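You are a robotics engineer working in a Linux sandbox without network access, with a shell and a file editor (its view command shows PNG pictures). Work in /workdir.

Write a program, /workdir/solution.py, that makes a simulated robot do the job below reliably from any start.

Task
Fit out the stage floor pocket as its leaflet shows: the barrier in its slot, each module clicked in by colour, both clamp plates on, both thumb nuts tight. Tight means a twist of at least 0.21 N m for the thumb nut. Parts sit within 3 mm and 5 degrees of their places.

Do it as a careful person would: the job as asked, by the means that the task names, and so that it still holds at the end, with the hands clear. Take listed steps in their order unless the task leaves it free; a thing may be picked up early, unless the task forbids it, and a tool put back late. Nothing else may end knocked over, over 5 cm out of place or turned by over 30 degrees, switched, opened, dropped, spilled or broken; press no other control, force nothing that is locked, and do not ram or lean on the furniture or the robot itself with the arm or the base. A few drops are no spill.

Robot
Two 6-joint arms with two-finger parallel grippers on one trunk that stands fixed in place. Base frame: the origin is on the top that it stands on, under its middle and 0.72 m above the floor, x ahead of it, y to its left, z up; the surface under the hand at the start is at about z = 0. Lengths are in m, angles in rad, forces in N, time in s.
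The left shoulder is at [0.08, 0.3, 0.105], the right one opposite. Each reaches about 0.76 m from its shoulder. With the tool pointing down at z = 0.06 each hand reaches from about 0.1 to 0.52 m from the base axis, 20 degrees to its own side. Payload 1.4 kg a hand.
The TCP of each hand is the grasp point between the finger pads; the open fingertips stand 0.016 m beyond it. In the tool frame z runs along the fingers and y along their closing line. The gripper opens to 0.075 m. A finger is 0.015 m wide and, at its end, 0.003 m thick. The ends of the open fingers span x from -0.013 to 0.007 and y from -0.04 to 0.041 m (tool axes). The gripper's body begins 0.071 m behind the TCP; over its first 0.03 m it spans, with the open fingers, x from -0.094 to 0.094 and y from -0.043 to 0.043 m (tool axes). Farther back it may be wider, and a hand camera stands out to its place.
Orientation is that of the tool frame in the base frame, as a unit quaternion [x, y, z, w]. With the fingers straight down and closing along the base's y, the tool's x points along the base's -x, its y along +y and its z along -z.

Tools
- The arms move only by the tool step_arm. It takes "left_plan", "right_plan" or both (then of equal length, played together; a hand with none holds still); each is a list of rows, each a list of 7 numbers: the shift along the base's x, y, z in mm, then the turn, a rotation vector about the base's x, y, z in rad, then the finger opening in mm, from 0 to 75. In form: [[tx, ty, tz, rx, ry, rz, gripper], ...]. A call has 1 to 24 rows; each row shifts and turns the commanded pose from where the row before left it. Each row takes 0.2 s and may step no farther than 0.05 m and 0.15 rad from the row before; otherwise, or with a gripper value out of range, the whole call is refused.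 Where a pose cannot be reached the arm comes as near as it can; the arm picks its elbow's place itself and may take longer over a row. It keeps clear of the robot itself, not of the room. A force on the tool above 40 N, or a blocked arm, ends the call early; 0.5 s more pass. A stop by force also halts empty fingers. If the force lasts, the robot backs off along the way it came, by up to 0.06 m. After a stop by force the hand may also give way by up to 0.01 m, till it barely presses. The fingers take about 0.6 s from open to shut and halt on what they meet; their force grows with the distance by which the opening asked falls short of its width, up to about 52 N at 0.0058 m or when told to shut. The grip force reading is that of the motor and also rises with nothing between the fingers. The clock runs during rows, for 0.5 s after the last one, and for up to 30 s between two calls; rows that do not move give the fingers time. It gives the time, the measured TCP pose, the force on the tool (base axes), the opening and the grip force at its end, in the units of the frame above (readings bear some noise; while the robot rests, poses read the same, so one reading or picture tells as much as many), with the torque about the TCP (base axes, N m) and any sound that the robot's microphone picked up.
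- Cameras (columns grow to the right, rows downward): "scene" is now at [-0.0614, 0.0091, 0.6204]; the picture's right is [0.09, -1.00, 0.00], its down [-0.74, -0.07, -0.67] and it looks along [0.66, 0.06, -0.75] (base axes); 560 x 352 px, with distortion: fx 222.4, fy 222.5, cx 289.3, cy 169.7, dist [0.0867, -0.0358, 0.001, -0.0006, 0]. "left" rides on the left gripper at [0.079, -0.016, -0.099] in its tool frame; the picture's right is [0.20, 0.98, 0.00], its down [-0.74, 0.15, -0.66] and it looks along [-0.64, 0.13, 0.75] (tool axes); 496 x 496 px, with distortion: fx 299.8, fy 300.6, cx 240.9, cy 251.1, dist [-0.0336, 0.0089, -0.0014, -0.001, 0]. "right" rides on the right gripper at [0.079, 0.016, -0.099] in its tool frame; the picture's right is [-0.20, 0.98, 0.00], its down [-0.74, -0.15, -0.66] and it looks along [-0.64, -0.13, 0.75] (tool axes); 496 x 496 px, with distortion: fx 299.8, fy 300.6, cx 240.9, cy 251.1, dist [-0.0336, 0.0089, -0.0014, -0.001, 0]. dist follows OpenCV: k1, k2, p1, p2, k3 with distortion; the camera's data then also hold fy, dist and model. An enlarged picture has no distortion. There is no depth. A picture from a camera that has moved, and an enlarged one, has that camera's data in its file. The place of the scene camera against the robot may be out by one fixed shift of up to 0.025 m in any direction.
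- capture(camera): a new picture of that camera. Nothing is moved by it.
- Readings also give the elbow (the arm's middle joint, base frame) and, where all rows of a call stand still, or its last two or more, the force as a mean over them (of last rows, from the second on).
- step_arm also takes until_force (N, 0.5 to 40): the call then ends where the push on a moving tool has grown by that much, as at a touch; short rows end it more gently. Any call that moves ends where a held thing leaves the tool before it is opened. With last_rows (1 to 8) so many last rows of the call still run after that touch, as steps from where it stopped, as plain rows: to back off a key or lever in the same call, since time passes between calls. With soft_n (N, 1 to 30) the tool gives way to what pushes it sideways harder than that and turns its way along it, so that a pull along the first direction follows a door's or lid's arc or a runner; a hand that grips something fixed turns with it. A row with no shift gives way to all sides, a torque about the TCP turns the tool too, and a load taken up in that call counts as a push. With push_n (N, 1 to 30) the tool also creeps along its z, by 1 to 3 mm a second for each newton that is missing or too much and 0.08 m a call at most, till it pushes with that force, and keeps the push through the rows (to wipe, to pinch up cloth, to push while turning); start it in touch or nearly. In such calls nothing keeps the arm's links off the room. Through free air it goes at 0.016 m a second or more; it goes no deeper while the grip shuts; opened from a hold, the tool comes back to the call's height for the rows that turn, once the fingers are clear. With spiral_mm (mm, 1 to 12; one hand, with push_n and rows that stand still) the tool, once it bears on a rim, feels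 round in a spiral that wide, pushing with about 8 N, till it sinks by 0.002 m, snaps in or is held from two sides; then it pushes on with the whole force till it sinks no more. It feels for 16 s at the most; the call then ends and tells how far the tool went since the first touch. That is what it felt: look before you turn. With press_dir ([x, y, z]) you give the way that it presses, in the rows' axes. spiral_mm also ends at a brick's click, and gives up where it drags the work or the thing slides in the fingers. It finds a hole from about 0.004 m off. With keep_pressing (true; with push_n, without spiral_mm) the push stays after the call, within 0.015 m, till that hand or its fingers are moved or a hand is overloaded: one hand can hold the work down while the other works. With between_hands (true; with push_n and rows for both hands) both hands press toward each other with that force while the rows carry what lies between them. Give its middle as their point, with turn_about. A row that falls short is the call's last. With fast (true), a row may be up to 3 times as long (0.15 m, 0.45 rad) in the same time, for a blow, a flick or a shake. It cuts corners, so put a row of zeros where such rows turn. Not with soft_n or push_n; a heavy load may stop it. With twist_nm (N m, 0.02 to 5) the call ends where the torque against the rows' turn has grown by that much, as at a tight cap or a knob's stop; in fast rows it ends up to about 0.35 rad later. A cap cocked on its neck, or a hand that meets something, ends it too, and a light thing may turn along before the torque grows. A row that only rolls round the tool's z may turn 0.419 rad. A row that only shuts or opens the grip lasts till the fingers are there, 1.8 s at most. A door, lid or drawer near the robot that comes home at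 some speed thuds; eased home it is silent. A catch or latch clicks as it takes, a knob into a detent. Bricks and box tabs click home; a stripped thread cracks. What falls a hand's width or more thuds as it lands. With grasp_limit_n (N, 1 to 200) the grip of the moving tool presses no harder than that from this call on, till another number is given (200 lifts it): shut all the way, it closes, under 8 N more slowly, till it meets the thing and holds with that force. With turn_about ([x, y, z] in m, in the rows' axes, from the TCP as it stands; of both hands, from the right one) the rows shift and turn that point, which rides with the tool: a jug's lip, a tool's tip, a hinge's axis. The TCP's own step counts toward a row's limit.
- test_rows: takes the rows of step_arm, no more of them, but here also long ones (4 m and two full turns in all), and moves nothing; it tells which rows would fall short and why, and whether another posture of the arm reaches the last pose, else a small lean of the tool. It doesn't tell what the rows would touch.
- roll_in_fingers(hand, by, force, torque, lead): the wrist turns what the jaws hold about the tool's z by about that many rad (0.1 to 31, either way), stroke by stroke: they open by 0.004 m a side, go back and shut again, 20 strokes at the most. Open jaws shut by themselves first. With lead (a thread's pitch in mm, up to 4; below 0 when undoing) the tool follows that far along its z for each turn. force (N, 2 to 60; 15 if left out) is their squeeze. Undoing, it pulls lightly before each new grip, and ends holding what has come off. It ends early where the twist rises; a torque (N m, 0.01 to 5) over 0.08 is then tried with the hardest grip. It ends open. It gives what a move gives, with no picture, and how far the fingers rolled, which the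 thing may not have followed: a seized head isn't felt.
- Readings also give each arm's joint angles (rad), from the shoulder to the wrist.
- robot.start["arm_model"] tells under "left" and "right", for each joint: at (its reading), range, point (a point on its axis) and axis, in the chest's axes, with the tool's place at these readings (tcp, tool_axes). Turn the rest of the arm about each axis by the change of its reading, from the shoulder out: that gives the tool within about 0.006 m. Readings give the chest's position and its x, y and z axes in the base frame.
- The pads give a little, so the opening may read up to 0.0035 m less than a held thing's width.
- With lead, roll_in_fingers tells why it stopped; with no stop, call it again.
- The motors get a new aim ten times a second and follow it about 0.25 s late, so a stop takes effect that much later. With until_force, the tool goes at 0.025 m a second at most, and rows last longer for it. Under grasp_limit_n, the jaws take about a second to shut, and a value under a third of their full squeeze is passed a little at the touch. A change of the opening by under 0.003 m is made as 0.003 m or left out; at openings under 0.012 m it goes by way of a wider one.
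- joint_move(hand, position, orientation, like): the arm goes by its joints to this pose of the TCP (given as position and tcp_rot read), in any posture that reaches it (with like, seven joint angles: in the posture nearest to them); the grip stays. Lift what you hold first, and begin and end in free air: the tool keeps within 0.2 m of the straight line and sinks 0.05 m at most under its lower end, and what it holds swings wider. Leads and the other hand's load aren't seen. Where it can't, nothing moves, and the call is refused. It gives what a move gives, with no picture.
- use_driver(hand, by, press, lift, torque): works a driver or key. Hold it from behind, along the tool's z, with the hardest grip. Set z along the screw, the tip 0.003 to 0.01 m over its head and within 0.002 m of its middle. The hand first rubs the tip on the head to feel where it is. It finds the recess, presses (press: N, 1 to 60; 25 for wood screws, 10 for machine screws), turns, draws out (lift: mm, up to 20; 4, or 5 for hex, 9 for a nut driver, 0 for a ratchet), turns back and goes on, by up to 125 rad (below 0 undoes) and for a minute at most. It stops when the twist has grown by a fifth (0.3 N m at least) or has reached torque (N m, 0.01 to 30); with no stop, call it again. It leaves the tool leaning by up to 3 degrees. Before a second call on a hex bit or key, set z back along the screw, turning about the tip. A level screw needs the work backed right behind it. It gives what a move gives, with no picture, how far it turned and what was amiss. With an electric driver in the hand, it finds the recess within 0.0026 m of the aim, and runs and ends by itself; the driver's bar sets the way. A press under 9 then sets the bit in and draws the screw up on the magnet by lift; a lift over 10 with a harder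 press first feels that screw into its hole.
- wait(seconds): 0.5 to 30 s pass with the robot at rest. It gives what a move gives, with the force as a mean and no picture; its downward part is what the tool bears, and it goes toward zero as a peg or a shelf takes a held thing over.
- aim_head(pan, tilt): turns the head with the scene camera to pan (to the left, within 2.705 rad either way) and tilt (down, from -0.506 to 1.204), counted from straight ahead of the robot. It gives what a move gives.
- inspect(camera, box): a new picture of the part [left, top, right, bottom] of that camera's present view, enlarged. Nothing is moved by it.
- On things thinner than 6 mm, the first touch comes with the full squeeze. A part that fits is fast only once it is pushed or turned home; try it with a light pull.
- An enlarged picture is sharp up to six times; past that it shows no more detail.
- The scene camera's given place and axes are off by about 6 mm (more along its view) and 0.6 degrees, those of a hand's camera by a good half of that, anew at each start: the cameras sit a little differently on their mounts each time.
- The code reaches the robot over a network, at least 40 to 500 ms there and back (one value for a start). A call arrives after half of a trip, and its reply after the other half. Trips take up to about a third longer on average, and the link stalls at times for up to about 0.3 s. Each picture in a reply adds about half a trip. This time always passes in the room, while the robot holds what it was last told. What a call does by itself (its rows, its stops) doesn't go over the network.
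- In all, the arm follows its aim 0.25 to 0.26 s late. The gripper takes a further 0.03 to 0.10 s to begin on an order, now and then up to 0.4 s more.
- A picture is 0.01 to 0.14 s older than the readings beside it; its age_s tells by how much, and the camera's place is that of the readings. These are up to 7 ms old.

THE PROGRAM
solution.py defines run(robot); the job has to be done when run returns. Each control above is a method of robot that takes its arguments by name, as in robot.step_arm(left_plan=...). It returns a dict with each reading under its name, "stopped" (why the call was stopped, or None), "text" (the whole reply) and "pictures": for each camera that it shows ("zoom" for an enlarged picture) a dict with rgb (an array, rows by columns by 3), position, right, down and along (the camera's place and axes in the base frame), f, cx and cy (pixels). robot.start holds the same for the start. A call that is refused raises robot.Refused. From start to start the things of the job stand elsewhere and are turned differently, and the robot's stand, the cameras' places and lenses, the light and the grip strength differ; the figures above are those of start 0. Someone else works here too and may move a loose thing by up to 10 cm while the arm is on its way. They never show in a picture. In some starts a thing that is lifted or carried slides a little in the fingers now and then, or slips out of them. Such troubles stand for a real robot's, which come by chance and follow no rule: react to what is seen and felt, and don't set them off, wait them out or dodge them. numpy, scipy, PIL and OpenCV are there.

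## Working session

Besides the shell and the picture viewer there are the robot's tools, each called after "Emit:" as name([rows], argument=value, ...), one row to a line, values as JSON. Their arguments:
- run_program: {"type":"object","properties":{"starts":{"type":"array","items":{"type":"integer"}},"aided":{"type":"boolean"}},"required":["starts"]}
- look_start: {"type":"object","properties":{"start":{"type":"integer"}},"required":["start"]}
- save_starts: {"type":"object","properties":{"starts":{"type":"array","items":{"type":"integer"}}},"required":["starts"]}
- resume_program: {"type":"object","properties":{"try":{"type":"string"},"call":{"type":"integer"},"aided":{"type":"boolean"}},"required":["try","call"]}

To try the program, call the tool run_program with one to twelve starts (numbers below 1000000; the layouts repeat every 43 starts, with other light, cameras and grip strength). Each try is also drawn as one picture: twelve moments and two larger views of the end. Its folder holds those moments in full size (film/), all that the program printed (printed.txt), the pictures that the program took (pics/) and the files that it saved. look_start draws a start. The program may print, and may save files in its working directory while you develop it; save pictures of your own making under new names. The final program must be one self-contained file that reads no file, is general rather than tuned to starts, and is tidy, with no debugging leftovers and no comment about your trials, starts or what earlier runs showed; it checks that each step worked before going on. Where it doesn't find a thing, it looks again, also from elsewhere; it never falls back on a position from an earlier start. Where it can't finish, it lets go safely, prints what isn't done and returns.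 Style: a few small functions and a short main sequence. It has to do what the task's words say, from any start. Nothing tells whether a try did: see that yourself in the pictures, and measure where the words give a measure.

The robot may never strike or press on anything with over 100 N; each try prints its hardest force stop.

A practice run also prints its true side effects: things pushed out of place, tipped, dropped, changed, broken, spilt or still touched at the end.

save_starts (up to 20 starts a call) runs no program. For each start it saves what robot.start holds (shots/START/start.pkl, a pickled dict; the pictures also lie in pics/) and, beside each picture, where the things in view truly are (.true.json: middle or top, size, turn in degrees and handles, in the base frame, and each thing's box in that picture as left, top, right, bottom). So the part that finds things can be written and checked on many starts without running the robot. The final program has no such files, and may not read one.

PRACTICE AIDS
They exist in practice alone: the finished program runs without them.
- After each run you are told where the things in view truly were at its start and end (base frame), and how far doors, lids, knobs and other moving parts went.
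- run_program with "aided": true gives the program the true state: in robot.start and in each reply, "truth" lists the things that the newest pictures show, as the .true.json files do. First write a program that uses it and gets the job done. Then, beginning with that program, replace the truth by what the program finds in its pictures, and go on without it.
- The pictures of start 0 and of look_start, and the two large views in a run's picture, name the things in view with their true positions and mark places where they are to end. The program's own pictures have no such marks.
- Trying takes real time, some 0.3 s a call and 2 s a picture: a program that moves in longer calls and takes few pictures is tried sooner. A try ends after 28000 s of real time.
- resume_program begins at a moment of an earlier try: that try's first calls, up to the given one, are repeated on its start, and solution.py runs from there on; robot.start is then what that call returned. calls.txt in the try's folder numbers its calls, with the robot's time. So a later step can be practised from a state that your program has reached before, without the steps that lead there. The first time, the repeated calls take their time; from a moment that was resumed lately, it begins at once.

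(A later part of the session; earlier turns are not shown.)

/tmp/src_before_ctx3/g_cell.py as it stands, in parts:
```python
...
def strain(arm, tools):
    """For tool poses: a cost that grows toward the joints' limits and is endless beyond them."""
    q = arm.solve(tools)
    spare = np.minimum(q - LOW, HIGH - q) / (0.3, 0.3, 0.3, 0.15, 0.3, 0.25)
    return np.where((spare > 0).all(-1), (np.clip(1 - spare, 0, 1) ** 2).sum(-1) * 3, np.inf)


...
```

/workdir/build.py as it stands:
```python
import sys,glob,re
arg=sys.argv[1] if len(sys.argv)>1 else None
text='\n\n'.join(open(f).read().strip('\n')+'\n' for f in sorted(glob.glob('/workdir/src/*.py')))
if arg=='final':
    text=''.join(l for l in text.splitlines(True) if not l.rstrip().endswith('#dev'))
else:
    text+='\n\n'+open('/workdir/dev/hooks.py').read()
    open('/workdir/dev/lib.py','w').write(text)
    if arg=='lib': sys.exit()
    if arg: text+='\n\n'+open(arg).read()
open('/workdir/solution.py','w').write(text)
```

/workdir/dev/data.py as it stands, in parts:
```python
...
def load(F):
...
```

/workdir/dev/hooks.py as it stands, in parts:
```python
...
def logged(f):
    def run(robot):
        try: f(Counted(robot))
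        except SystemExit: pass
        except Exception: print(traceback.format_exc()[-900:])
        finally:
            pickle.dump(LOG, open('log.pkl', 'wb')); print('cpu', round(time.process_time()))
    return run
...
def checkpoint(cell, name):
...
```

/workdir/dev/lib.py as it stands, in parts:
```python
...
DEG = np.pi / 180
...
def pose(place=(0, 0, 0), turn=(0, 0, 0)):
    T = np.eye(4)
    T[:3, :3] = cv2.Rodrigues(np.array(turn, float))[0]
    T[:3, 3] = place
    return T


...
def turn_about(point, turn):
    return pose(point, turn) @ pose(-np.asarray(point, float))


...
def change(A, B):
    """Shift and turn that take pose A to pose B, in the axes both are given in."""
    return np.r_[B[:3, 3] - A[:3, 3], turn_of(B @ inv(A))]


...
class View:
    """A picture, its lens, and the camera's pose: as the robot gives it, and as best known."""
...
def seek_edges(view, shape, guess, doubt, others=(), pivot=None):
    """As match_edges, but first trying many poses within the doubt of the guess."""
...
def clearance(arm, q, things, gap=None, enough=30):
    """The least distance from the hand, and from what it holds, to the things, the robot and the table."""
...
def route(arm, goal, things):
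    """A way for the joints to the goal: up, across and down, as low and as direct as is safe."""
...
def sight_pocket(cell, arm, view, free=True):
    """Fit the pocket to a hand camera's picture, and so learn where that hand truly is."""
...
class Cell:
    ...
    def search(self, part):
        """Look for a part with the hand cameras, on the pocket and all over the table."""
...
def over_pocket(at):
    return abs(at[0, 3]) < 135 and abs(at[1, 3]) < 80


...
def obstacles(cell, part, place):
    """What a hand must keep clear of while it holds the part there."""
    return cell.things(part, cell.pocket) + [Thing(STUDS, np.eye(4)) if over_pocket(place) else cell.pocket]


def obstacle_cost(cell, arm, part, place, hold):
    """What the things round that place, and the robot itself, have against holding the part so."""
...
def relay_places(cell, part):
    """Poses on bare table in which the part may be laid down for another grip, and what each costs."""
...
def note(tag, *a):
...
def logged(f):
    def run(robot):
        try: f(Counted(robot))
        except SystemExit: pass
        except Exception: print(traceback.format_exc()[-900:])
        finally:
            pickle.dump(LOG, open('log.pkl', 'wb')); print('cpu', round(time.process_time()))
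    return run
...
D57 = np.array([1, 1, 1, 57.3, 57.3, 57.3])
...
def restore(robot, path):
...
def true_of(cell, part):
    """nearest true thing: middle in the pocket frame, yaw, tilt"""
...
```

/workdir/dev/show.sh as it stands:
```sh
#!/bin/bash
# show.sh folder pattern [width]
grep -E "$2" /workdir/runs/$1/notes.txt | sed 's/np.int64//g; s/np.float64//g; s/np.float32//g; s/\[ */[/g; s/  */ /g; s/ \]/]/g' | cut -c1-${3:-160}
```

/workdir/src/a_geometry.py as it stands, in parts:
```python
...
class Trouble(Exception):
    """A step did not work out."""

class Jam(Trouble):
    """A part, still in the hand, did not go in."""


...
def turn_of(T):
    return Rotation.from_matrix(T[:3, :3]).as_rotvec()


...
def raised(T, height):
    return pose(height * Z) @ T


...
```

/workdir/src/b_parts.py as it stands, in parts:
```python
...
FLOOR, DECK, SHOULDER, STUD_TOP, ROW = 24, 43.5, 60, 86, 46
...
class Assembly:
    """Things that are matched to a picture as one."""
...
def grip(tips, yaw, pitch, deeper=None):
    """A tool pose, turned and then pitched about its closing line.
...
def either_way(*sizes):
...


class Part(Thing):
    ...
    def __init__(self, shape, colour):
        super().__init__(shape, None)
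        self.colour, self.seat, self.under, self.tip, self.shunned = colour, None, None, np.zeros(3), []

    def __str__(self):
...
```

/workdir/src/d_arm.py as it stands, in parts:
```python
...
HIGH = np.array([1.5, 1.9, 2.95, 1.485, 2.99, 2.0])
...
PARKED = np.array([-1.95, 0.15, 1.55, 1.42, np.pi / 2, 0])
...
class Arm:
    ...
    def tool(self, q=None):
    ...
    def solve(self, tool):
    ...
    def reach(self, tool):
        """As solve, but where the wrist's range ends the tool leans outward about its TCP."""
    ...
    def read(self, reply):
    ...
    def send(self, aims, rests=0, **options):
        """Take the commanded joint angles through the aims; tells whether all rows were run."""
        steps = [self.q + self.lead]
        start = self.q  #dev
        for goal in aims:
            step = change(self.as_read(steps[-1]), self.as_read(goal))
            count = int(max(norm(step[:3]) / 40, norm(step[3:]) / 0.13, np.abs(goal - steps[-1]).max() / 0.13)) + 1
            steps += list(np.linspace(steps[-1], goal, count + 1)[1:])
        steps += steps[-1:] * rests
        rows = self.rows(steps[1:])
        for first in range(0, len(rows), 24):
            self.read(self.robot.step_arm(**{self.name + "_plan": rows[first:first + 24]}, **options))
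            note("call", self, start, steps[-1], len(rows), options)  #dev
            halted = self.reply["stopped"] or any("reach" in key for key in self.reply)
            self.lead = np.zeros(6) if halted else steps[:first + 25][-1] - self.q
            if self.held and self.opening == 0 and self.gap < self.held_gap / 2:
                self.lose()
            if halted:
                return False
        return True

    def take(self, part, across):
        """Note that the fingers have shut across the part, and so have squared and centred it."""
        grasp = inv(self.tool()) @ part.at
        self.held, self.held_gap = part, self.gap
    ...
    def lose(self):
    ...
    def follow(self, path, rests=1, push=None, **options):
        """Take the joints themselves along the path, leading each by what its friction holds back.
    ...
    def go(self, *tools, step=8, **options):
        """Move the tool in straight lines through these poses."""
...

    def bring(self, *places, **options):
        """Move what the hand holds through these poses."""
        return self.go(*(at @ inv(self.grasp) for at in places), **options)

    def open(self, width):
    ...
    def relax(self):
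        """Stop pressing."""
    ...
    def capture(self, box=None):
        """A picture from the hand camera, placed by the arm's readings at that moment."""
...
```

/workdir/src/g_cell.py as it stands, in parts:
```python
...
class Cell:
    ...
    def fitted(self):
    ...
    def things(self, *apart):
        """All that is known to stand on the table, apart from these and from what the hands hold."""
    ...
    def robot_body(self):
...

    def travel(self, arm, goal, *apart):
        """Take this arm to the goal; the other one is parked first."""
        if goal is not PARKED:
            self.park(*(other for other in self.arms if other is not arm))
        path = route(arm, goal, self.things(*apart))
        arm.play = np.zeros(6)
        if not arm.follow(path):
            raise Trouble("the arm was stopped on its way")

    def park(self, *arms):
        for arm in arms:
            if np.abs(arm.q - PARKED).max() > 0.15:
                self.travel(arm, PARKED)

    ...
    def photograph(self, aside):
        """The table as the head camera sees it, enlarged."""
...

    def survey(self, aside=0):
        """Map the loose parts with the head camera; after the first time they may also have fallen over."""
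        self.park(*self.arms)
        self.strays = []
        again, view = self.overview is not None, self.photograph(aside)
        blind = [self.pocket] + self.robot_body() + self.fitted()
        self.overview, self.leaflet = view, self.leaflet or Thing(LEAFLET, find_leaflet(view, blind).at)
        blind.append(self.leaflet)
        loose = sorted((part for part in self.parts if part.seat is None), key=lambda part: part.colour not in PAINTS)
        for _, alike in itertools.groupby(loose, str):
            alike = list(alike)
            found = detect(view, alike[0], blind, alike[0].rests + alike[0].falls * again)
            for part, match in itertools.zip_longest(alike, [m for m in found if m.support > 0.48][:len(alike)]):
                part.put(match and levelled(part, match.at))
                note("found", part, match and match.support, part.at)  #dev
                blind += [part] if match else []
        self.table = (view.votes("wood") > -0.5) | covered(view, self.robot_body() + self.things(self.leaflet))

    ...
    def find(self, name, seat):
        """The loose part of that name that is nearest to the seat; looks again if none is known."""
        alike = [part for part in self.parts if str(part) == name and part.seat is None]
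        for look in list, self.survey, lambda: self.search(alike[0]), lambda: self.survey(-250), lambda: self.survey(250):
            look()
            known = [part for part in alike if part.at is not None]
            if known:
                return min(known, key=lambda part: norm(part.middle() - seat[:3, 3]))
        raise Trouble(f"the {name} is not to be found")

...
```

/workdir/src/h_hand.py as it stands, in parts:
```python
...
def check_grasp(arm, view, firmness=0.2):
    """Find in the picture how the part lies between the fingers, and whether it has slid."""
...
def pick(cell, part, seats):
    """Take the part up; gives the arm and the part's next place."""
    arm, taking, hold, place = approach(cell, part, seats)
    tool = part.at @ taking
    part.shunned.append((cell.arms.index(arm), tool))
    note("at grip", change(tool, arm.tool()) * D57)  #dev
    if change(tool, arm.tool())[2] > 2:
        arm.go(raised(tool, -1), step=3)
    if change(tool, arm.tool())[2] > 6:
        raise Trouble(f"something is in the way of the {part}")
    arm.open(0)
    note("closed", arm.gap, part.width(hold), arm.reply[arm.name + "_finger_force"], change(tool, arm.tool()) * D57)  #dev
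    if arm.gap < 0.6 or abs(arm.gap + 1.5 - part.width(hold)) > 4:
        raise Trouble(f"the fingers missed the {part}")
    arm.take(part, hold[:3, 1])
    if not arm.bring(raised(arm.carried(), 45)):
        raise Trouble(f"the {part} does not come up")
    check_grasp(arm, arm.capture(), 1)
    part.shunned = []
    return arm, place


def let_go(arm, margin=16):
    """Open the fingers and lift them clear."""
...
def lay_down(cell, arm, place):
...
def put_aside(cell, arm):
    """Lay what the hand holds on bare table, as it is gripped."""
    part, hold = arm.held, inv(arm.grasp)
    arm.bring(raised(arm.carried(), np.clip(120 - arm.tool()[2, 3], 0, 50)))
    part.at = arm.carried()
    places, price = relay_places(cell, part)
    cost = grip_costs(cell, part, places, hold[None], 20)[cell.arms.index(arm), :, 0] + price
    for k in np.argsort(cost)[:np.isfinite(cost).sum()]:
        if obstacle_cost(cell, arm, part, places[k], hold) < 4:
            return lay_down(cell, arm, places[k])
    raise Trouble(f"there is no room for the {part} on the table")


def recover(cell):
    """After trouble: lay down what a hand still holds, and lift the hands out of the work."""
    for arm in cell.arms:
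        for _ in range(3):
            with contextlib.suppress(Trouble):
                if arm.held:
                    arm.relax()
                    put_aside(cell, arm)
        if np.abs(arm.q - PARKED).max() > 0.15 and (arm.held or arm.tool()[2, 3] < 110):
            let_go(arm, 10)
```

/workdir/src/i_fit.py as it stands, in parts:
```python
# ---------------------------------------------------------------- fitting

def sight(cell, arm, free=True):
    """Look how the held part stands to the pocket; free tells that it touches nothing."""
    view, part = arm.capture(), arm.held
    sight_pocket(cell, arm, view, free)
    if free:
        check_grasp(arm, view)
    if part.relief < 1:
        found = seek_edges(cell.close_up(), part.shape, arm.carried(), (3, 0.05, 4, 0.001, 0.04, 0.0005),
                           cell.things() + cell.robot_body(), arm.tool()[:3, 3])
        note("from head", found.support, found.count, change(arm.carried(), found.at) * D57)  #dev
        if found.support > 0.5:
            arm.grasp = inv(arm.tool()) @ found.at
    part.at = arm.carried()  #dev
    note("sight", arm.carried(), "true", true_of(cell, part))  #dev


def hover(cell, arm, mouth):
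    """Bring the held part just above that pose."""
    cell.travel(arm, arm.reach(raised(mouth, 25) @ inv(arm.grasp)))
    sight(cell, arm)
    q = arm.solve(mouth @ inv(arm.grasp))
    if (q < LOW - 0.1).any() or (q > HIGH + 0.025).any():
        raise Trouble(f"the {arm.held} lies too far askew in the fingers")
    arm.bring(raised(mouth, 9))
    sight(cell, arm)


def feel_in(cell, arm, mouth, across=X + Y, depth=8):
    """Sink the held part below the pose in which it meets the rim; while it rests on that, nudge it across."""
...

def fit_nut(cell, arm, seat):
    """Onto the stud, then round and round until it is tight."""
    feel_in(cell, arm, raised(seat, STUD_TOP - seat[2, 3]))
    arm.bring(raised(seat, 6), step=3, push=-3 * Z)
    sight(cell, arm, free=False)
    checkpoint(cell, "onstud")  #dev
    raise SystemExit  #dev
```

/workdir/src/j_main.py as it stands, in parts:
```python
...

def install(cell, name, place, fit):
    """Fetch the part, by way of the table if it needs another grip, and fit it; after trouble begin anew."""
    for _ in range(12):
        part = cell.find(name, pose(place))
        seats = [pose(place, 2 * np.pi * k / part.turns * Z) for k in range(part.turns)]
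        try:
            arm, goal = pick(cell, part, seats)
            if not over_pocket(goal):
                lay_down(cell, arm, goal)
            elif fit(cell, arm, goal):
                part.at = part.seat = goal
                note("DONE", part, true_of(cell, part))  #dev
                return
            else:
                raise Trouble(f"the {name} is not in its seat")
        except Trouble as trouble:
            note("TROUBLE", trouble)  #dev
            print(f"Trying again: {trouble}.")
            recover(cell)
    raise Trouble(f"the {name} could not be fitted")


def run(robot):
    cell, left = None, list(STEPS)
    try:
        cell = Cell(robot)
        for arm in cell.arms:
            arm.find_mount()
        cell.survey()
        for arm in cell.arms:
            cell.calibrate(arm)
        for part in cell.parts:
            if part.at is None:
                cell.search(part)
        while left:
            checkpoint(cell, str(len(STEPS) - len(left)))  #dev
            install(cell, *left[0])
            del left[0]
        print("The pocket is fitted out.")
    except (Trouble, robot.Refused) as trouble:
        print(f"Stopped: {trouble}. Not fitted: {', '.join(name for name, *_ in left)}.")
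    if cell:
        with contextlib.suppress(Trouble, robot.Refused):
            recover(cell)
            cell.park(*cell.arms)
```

```bash
cd /workdir
python3 - <<'EOF'
def sub(f,a,b,n=1):
    t=open(f).read(); assert a in t,(f,a); open(f,'w').write(t.replace(a,b,n))
sub('src/d_arm.py','''            if self.held and self.opening == 0 and self.gap < self.held_gap / 2:
                self.lose()
            if halted:
''','''            if self.held and self.opening == 0 and self.gap < self.held_gap / 2:
                self.lose()
            bent = re.search(r"row (\\d+): joint 4 at its end", self.reply["text"])
            if bent and not self.reply["stopped"]:
                rest = np.array(steps[first + int(bent[1]):])
                rest[:, 3] = rest[:, 3].clip(max=min(rest[0, 3], self.q[3]) - 0.02)
                return rest[0, 3] > HIGH[3] - 0.15 and self.send(rest, **options)
            if halted:
''')
EOF
cat > dev/n2.py <<'EOF'
def myrun(robot):
    cell=restore(robot,'/workdir/runs/017_start3/cp_stop12.pkl')
    arm=cell.arms[1]; T0=arm.tool(); nut=[p for p in cell.parts if isinstance(p,Nut) and p.at is not None and over_pocket(p.at)][0]
    for k in range(1,26):
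        T=turn_about((0,-46,0),-k*DEG*Z)@T0
        ok=arm.send([arm.solve(T)],2)
        if k%3==0: arm.capture()
        note('TWIST',k,ok,(change(T0,arm.tool())*D57).round(1),arm.moment[2],arm.gap,arm.force.round(),true_of(cell,nut) if k%3==0 else '',arm.heard[-30:])
run=logged(myrun)
EOF
python3 build.py dev/n2.py
```

```text
(no output)
```

Emit:
resume_program(try="017_start3", call=248, aided=true)

```text
start 3: the program ran to its end; ended at 549 s after 33 calls; force stops 0; side effects: fp nut2 is still touched; picture: runs/018_start3/film.png
truly, at the start (base frame, m): red barrier middle [0.209, -0.01, 0.027], turned -78.0 degrees; clamp plate middle [0.468, 0.277, 0.02], turned -89.0 degrees; clamp plate middle [0.433, -0.325, 0.02], turned -89.0 degrees; red audio module middle [0.303, -0.297, 0.017], turned 69.0 degrees; blue audio module middle [0.21, 0.161, 0.017], turned 37.0 degrees; yellow audio module middle [0.23, 0.31, 0.023], turned -61.0 degrees; green audio module middle [0.196, -0.198, 0.017], turned -58.0 degrees; orange power module middle [0.26, 0.229, 0.017], turned 5.0 degrees; white power module middle [0.367, -0.286, 0.023], turned -78.0 degrees; white power module middle [0.328, 0.259, 0.017], turned -103.0 degrees; orange power module middle [0.366, -0.187, 0.017], turned -118.0 degrees; thumb nut middle [0.25, 0.374, 0.009], turned 119.0 degrees; thumb nut middle [0.191, -0.353, 0.009], turned 124.0 degrees; batten rest middle [0.433, -0.325, 0.008], turned -89.0 degrees; batten rest middle [0.468, 0.277, 0.008], turned -89.0 degrees; floor pocket middle [0.38, 0.0, 0.043], turned -90.0 degrees
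truly, at the end (base frame, m): red barrier middle [0.209, -0.01, 0.027], turned -78.0 degrees; clamp plate middle [0.334, 0.001, 0.064], turned -91.0 degrees; clamp plate middle [0.433, -0.325, 0.02], turned -89.0 degrees; red audio module middle [0.303, -0.297, 0.017], turned 69.0 degrees; blue audio module middle [0.21, 0.161, 0.017], turned 37.0 degrees; yellow audio module middle [0.23, 0.31, 0.023], turned -61.0 degrees; green audio module middle [0.196, -0.198, 0.017], turned -58.0 degrees; orange power module middle [0.26, 0.229, 0.017], turned 5.0 degrees; white power module middle [0.334, -0.098, 0.047], turned -90.0 degrees; white power module middle [0.328, 0.259, 0.017], turned -103.0 degrees; orange power module middle [0.366, -0.187, 0.017], turned -118.0 degrees; thumb nut middle [0.25, 0.374, 0.009], turned 119.0 degrees; thumb nut middle [0.334, 0.0, 0.076], turned -154.0 degrees; floor pocket middle [0.38, 0.0, 0.043], turned -90.0 degrees; slotted block middle [0.209, -0.01, 0.01], turned -78.0 degrees; floor pocket leaflet middle [0.644, -0.039, 0.133], turned -100.0 degrees
cpu 1
```

```bash
cd /workdir; dev/show.sh 018_start3 "TWIST|reply" 160 | cut -d' ' -f4-
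```

```text
TWIST 1 True [0.3 0.9 -0.3 0.1 -0.1 -0.1] 0.03 29.00 [-0. 1. 0.] heard: snap
TWIST 2 True [0.3 0.9 -0.2 0.1 -0.1 -0.2] 0.08 29.00 [0. 0. -0.] heard: snap
TWIST 3 True [0. 0. 0. -0. -0. -0.2] 0.17 29.00 [2. -1. 0.] [-0. -46. 76. 41. 0.] heard: snap
TWIST 4 True [0.7 1.4 -0.2 0.1 -0.2 -0.3] 0.28 29.00 [2. -1. -0.] heard: snap
TWIST 5 True [0.6 1.3 -0.3 0.1 -0.2 -0.6] 0.43 29.00 [2. -1. -0.] heard: snap
TWIST 6 True [0.1 0.1 0.2 0. -0.1 -0.9] 0.48 29.00 [2. -2. 1.] [-0. -46. 76. 40. 0.] heard: snap
TWIST 7 True [0.6 1.4 -0.2 0.1 -0.1 -1.5] 0.53 29.00 [2. 0. 1.] heard: snap
TWIST 8 True [0.8 1.5 -0.2 0.1 -0.1 -2.] 0.64 29.00 [3. -2. -0.] heard: snap
TWIST 9 True [0.1 0. 0. 0.1 -0.1 -2.6] 0.68 29.00 [2. 0. -0.] [-0. -46. 76. 39. 0.] heard: snap
TWIST 10 True [0.6 1.2 -0.2 0.2 -0.2 -3.5] 0.73 29.00 [2. 1. -0.] heard: snap
TWIST 11 True [0.6 1.2 -0.2 0.3 -0.3 -4.3] 0.75 29.00 [2. 0. -1.] heard: snap
TWIST 12 True [0.1 0.1 -0. 0.3 -0.2 -5.3] 0.77 29.00 [3. -0. 0.] [-0. -46. 76. 36. 0.] heard: snap
TWIST 13 True [0.8 1.4 -0.2 0.4 -0.3 -6.3] 0.75 29.00 [2. -1. -0.] heard: snap
TWIST 14 True [0.8 1.3 -0.2 0.5 -0.3 -7.1] 0.80 29.00 [2. -1. 0.] heard: snap
TWIST 15 True [0.2 0.3 -0.1 0.5 -0.2 -8.2] 0.82 29.00 [4. -3. 0.] [-0. -46. 76. 34. 0.] heard: snap
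TWIST 16 True [0.7 1.2 -0.2 0.6 -0.3 -9.1] 0.75 29.00 [-0. 3. 1.] heard: snap
TWIST 17 True [0.7 1.1 -0.3 0.6 -0.4 -9.8] 0.85 29.00 [5. -3. -1.] heard: snap
TWIST 18 True [-0.1 0.1 0.2 0.6 -0.2 -10.8] 0.83 29.00 [1. 1. -1.] [-0. -46. 76. 31. 0.] heard: snap
TWIST 19 True [0.5 1. -0.3 0.7 -0.3 -11.7] 0.83 29.00 [1. 1. -0.] heard: snap
TWIST 20 True [0.5 1. -0.3 0.7 -0.3 -12.5] 0.85 29.00 [2. -0. 1.] heard: snap
TWIST 21 True [-0.1 -0.1 0.1 0.7 -0.2 -13.5] 0.83 29.00 [3. -1. -0.] [-0. -46. 76. 29. 0.] heard: snap
TWIST 22 True [0.5 1. -0.3 0.9 -0.3 -14.3] 0.81 29.00 [2. 1. -0.] heard: snap
TWIST 23 True [0.5 1. -0.3 0.9 -0.3 -15.2] 0.89 29.00 [1. 0. 1.] heard: snap
TWIST 24 True [-0.3 -0.1 0.1 0.7 -0.1 -16.3] 0.91 29.00 [3. -0. 1.] [-0. -46. 76. 27. 0.] heard: snap
TWIST 25 True [0.5 1. -0.3 0.8 -0.3 -17.3] 0.89 29.00 [5. -3. 1.] heard: snap
```

```bash
cd /workdir; python3 - <<'EOF'
import pickle,numpy as np
np.set_printoptions(precision=1,suppress=True,linewidth=170)
L=[e for e in pickle.load(open('/workdir/runs/017_start3/log.pkl','rb')) if e[0]=='call']
k0=[k for k,e in enumerate(L) if 'twist_nm' in e[6]][0]
for e in L[k0-4:k0+16]:
    print(e[5],list(e[6]),'q',np.degrees(e[4]),'aim-q',np.degrees(e[3]-e[4]), e[7].split('right_contact_force: ')[1].split('\n')[0])
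EOF
```

```text
7 [] q [ 47.2  31.1  57.8  81.1  88.  -14.9] aim-q [ 0.2  2.1 -1.6  1.6  0.1  0. ] [-4.1, -6.1, -4.1]
17 [] q [ 49.8  32.3  61.8  83.5  83.2 -72.3] aim-q [ 0.3  0.5  2.3 -1.9 -0.9 -1.2] [-0.2, -1.0, 2.3]
5 [] q [ 49.4  33.3  67.   79.2  82.7 -72.8] aim-q [-0.4  1.   1.4 -1.3 -1.1 -0.9] [0.8, 1.3, 2.9]
2 [] q [ 49.3  33.3  67.2  79.   82.6 -73. ] aim-q [-0.3  1.1  0.9 -0.8 -1.  -0.7] [-0.8, 2.0, 5.9]
29 ['twist_nm'] q [44.4 32.6 68.6 78.5 99.1 73.4] aim-q [-0.2 -0.4  2.3  5.4 -1.9 29.8] [4.5, 4.3, 6.6]
29 ['twist_nm'] q [ 44.3  31.6  70.2  82.1  98.7 101.5] aim-q [-0.1  0.5  0.7  1.8 -1.5  1.6] [3.4, 2.8, 7.3]
3 [] q [ 44.3  31.5  70.3  81.8  98.8 101.9] aim-q [-0.   0.1 -0.1  0.5 -0.  -0.1] [2.5, 3.3, 4.3]
2 [] q [ 44.3  31.5  70.8  81.8  98.8 101.9] aim-q [-0.1  0.1 -0.7  0.5 -0.  -0.1] [2.2, 3.1, 2.3]
30 [] q [ 48.3  34.2  66.2  75.9  85.2 -38.9] aim-q [  1.5  -2.    2.1   4.   -3.6 -34.8] [1.2, 0.1, 0.3]
30 [] q [ 49.1  34.   67.7  78.6  82.5 -72.6] aim-q [ 0.7 -1.9  0.6  1.4 -0.9 -1.1] [5.2, 5.3, 2.3]
2 [] q [ 49.1  34.1  67.7  78.8  82.4 -73.2] aim-q [ 0.4 -1.1  0.9  0.8 -0.9 -0.2] [2.6, 2.6, 0.6]
30 ['twist_nm'] q [44.4 35.4 66.  80.  97.6 66.6] aim-q [-0.3 -3.3  4.9  3.9 -0.3 36.6] [4.0, 4.2, 1.7]
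30 ['twist_nm'] q [ 44.3  34.3  67.8  84.1  97.8 101. ] aim-q [-0.2 -2.2  3.1 -0.2 -0.6  2.2] [3.5, 3.4, 0.8]
3 [] q [ 44.4  34.5  67.5  84.4  97.9 101.4] aim-q [-0.1 -0.2  0.2  0.  -0.1 -0.1] [-6.8, -7.6, -1.6]
2 [] q [ 44.4  34.5  67.1  84.8  97.9 101.4] aim-q [-0.1 -0.2  0.5 -0.4 -0.1 -0.1] [-4.2, -4.0, -2.4]
30 [] q [ 48.9  34.6  65.4  76.2  85.8 -39. ] aim-q [  0.9  -2.4   2.9   3.8  -4.2 -34.7] [4.3, 5.0, 2.2]
30 [] q [ 49.4  33.7  67.3  79.5  82.7 -73.1] aim-q [ 0.4 -1.5  1.   0.5 -1.1 -0.6] [4.0, 4.2, 1.0]
2 [] q [ 49.4  33.7  67.3  79.1  82.8 -73.5] aim-q [ 0.4 -1.1  1.   1.1 -1.2 -0.3] [7.3, 4.8, 0.6]
30 ['twist_nm'] q [44.7 35.3 65.1 81.  98.  67. ] aim-q [-0.5 -4.3  5.1  3.  -1.1 36.2] [0.3, -2.2, 0.7]
30 ['twist_nm'] q [ 44.5  34.9  65.7  86.1  98.2 101.2] aim-q [-0.3 -3.9  4.5 -2.2 -1.3  2. ] [4.5, 4.2, -0.8]
```

```bash
cd /workdir && python3 - <<'EOF'
def sub(f,a,b,n=1):
    t=open(f).read(); assert a in t,(f,a); open(f,'w').write(t.replace(a,b,n))
t=open('src/i_fit.py').read()
t=t[:t.index('def fit_nut')]+'''def fit_nut(cell, arm, seat):
    """Onto the stud, then round and round until it is tight."""
    nut = arm.held
    feel_in(cell, arm, raised(seat, STUD_TOP - seat[2, 3]))
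    arm.bring(raised(seat, 6), step=3, push=-3 * Z)
    let_go(arm, 18)
    nut.at, turned = raised(seat, 8), 0
    checkpoint(cell, "onstud")  #dev
    for _ in range(4):
        with contextlib.suppress(Trouble):
            arm, stroke = plan_stroke(cell, nut)
            for angle, tight in screw(cell, arm, nut, stroke):
                turned += angle
                if tight or turned > 2 * THREAD:
                    break
            note("screwed", turned, tight)  #dev
            let_go(arm, 18)
            if tight and turned > 0.7 * THREAD:
                return True
        recover(cell)
        if nut.at is None or turned > 2 * THREAD:
            return False
    raise Impasse(f"the {nut} jams on its stud")


def plan_stroke(cell, nut):
    """The arm that can best turn the nut, and its tool's poses through one stroke."""
    others, level = obstacles(cell, nut, nut.at), nut.at @ pose(-nut.at[2, 3] * Z)
    strokes = [(arm, abs(pitch) / 5 + 900 / sweep + 2 * arm.is_parked(),
                np.array([level @ grip((0, 0, 75.5), first - angle, pitch) for angle in np.arange(0, sweep + 1, 7.5)]))
               for arm in cell.arms for sweep in (180, 120, 60) for first in range(0, 360, 60)
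               for pitch in either_way(0, 8, 16, 24, 32)]
    costs = [cost + strain(arm, stroke).max() for arm, cost, stroke in strokes]
    for k in np.argsort(costs)[:np.isfinite(costs).sum()]:
        arm, _, stroke = strokes[k]
        if all(clearance(arm, arm.solve(tool), others, 48, 5) > 2 for tool in stroke[::2]):
            note("stroke", arm.name, costs[k], len(stroke), stroke[0][2, 2])  #dev
            return arm, stroke
    raise Trouble(f"no hand can turn the {nut}")


def screw(cell, arm, nut, stroke):
    """Turn the nut stroke by stroke; yields for each how far it went, and whether the nut now holds the twist."""
    arm.opening, stalled = 48, False
    cell.travel(arm, arm.reach(raised(stroke[0], 30)))
    sight_pocket(cell, arm, arm.capture())
    for count in itertools.count():
        arm.settle(stroke[0])
        arm.relax()
        arm.open(0)
        if abs(arm.gap - 29) > 4:
            nut.at = None
            raise Trouble(f"the {nut} is not on its stud")
        start = arm.tool()
        free = arm.go(*stroke[1:], step=30, rests=0, twist_nm=TWIST, push=-3 * Z * (count % 6 == 0))
        angle = (10 - change(start, arm.tool())[5] / DEG) % 360 - 10
        twisted = "torque grew" in str(arm.reply["stopped"])
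        note("turn", count, angle, twisted, arm.gap, (change(stroke[0], start) * D57)[[0, 1, 2, 5]].round(1), (change(stroke[-1], arm.tool()) * D57)[:3].round(1), arm.moment[2], arm.force.round())  #dev
        nut.at = turn_about(nut.at[:3, 3], -angle * DEG * Z) @ raised(nut.at, -min(angle / 288, nut.at[2, 3] - 67))
        yield angle, stalled and twisted and angle < 20
        stalled = twisted
        arm.relax()
        arm.open(48)
        arm.go(*stroke[max(int(angle / 7.5), 1) - 1::-1], step=30, rests=0)
        if not (free or twisted):
            raise Trouble("the arm was stopped in its stroke")
'''
open('src/i_fit.py','w').write(t)
sub('src/i_fit.py','''# ---------------------------------------------------------------- fitting
''','''# ---------------------------------------------------------------- fitting

TWIST = 0.45  # N m on the thumb nuts, about twice what counts as tight
THREAD = 2200  # degrees from the start of a stud's thread down to the plate

''')
sub('src/a_geometry.py','''class Jam(Trouble):''','''class Impasse(Exception):
    """The job cannot go on."""


class Jam(Trouble):''')
sub('src/d_arm.py','''            count = int(max(norm(step[:3]) / 40, norm(step[3:]) / 0.13, np.abs(goal - steps[-1]).max() / 0.13)) + 1
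''','''            count = int(max(norm(step[:3]) / 40, norm(step[3:]) / 0.142, np.abs(goal - steps[-1]).max() / 0.142)) + 1
''')
sub('src/d_arm.py','''    def bring(self''','''    def settle(self, tool):
        """Move the tool there, and make up for what the joints' friction leaves over."""
        for _ in range(3):
            if norm(change(tool, self.tool())[:3]) > 2.5:
                self.go(tool)

    def is_parked(self):
        return np.abs(self.q - PARKED).max() < 0.15

    def bring(self''')
sub('src/g_cell.py','''            if np.abs(arm.q - PARKED).max() > 0.15:
''','''            if not arm.is_parked():
''')
sub('src/h_hand.py','''np.abs(arm.q - PARKED).max() > 0.15 and''','''not arm.is_parked() and''')
sub('src/g_cell.py','''        path = route(arm, goal, self.things(*apart))
        arm.play = np.zeros(6)
        if not arm.follow(path):
            raise Trouble("the arm was stopped on its way")
''','''        for _ in range(3):
            path = route(arm, goal, self.things())
            arm.play = np.zeros(6)
            if arm.follow(path):
                return
        raise Trouble("the arm was stopped on its way")
''')
sub('src/g_cell.py','def travel(self, arm, goal, *apart):','def travel(self, arm, goal):')
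sub('src/g_cell.py','''        raise Trouble(f"the {name} is not to be found")''','''        raise Impasse(f"the {name} is not to be found")''')
sub('src/g_cell.py','''    def survey(self, aside=0):''','''    def follow_pocket(self):
        """If the pocket has been moved since the head last turned, move the frame of all poses with it."""
        view = View(self.robot.capture(camera="scene")["pictures"]["scene"])
        view.at, shape = self.whole.at, Assembly([self.pocket] + self.fitted())
        kept, found = (seek_edges(view, shape, np.eye(4), (size, size, 0.1, 0.001, 0.001, size / 400), self.robot_body())
                       for size in (3, 50))
        found = max(kept, found, key=lambda match: match.support)
        note("follow", found.support, found.at)  #dev
        if found.support > 0.5 and norm(change(np.eye(4), found.at) * (1, 1, 0, 0, 0, 150)) > 3:
            back = inv(pose(found.at[:3, 3] * (1, 1, 0), turn_of(found.at)[2] * Z))
            self.base = back @ self.base
            for thing in self.things(self.pocket, *self.fitted()):
                thing.at = back @ thing.at
            for arm in self.arms:
                arm.base, arm.rough_base = back @ arm.base, back @ arm.rough_base
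                arm.sightings = [(q, back @ at) for q, at in arm.sightings]

    def survey(self, aside=0):''')
sub('src/g_cell.py','''        self.strays = []
        again, view = self.overview is not None, self.photograph(aside)
''','''        self.strays, again = [], self.overview is not None
        if again:
            self.follow_pocket()
        view = self.photograph(aside)
''')
sub('src/i_fit.py','''    sight_pocket(cell, arm, view, free)
    if free:
        check_grasp(arm, view)
''','''    seen = sight_pocket(cell, arm, view, free)
    if free:
        check_grasp(arm, view)
''')
sub('src/i_fit.py','''true_of(cell, part))  #dev


def hover''','''true_of(cell, part))  #dev
    return seen


def hover''')
sub('src/i_fit.py','''    sight(cell, arm)
    q = arm.solve''','''    if not sight(cell, arm):
        cell.pocket_doubted = True
        raise Trouble("the pocket is not where it was seen")
    q = arm.solve''')
sub('src/i_fit.py','''        cell.pocket_doubted = True
''','')
t=open('src/j_main.py').read()
a=t.index('def install')
t=t[:a]+'''def install(cell, name, place, fit):
    """Fetch the part, by way of the table if it needs another grip, and fit it; after trouble begin anew."""
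    troubles = 0
    for _ in range(16):
        try:
            part = cell.find(name, pose(place))
            arm, goal = pick(cell, part, [pose(place, 2 * np.pi * k / part.turns * Z) for k in range(part.turns)])
            if not over_pocket(goal):
                lay_down(cell, arm, goal)
            elif fit(cell, arm, goal):
                part.at = part.seat = goal
                note("DONE", part, true_of(cell, part))  #dev
                return
            else:
                raise Trouble(f"the {name} is not in its seat")
        except Trouble as trouble:
            note("TROUBLE", trouble)  #dev
            print(f"Trying again: {trouble}.")
            troubles += 1
            recover(cell)
            if troubles % 2 == 0:
                with contextlib.suppress(Trouble):
                    cell.survey()
            if troubles > 3: raise SystemExit  #dev
    raise Impasse(f"the {name} could not be fitted")


'''+t[t.index('def run'):].replace('except (Trouble, robot.Refused)','except (Trouble, Impasse, robot.Refused)')
open('src/j_main.py','w').write(t)
sub('src/h_hand.py','''    places, price = relay_places(cell, part)
''','''    places, price = relay_places(cell, part)
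    places, price = np.vstack([[part.source], places]), np.r_[0 if not over_pocket(part.source) else np.inf, price]
''')
sub('src/h_hand.py','''    arm.take(part, hold[:3, 1])
''','''    arm.take(part, hold[:3, 1])
    part.source = part.at
''')
sub('src/h_hand.py','''        if obstacle_cost(cell, arm, part, places[k], hold) < 4:''','''        if k == 0 or obstacle_cost(cell, arm, part, places[k], hold) < 4:''')
sub('src/b_parts.py','''        self.colour, self.seat, self.under, self.tip, self.shunned = colour, None, None, np.zeros(3), []
''','''        self.colour, self.tip, self.shunned = colour, np.zeros(3), []
        self.seat = self.under = self.source = None
''')
sub('dev/hooks.py',"print('cpu', round(time.process_time()))","import resource; print('cpu', round(time.process_time()), 'MB', resource.getrusage(0).ru_maxrss // 1000)")
EOF
python3 build.py; grep -n "def put_aside" -A16 src/h_hand.py
```

```text
120:def put_aside(cell, arm):
121-    """Lay what the hand holds on bare table, as it is gripped."""
122-    part, hold = arm.held, inv(arm.grasp)
123-    arm.bring(raised(arm.carried(), np.clip(120 - arm.tool()[2, 3], 0, 50)))
124-    part.at = arm.carried()
125-    places, price = relay_places(cell, part)
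126-    places, price = np.vstack([[part.source], places]), np.r_[0 if not over_pocket(part.source) else np.inf, price]
127-    cost = grip_costs(cell, part, places, hold[None], 20)[cell.arms.index(arm), :, 0] + price
128-    for k in np.argsort(cost)[:np.isfinite(cost).sum()]:
129-        if k == 0 or obstacle_cost(cell, arm, part, places[k], hold) < 4:
130-            return lay_down(cell, arm, places[k])
131-    raise Trouble(f"there is no room for the {part} on the table")
132-
133-
134-def recover(cell):
135-    """After trouble: lay down what a hand still holds, and lift the hands out of the work."""
136-    for arm in cell.arms:
```

```bash
cd /workdir && ls && wc -l src/*.py dev/hooks.py
```

```text
build.py
dev
mont.py
notes.txt
pics
runs
shots
solution.py
src
start0
stats.py
  186 src/a_geometry.py
  172 src/b_parts.py
  251 src/c_vision.py
  256 src/d_arm.py
   63 src/e_way.py
   96 src/f_find.py
  199 src/g_cell.py
  119 src/g_plan.py
  143 src/h_hand.py
  212 src/i_fit.py
   58 src/j_main.py
   85 dev/hooks.py
 1840 total
```

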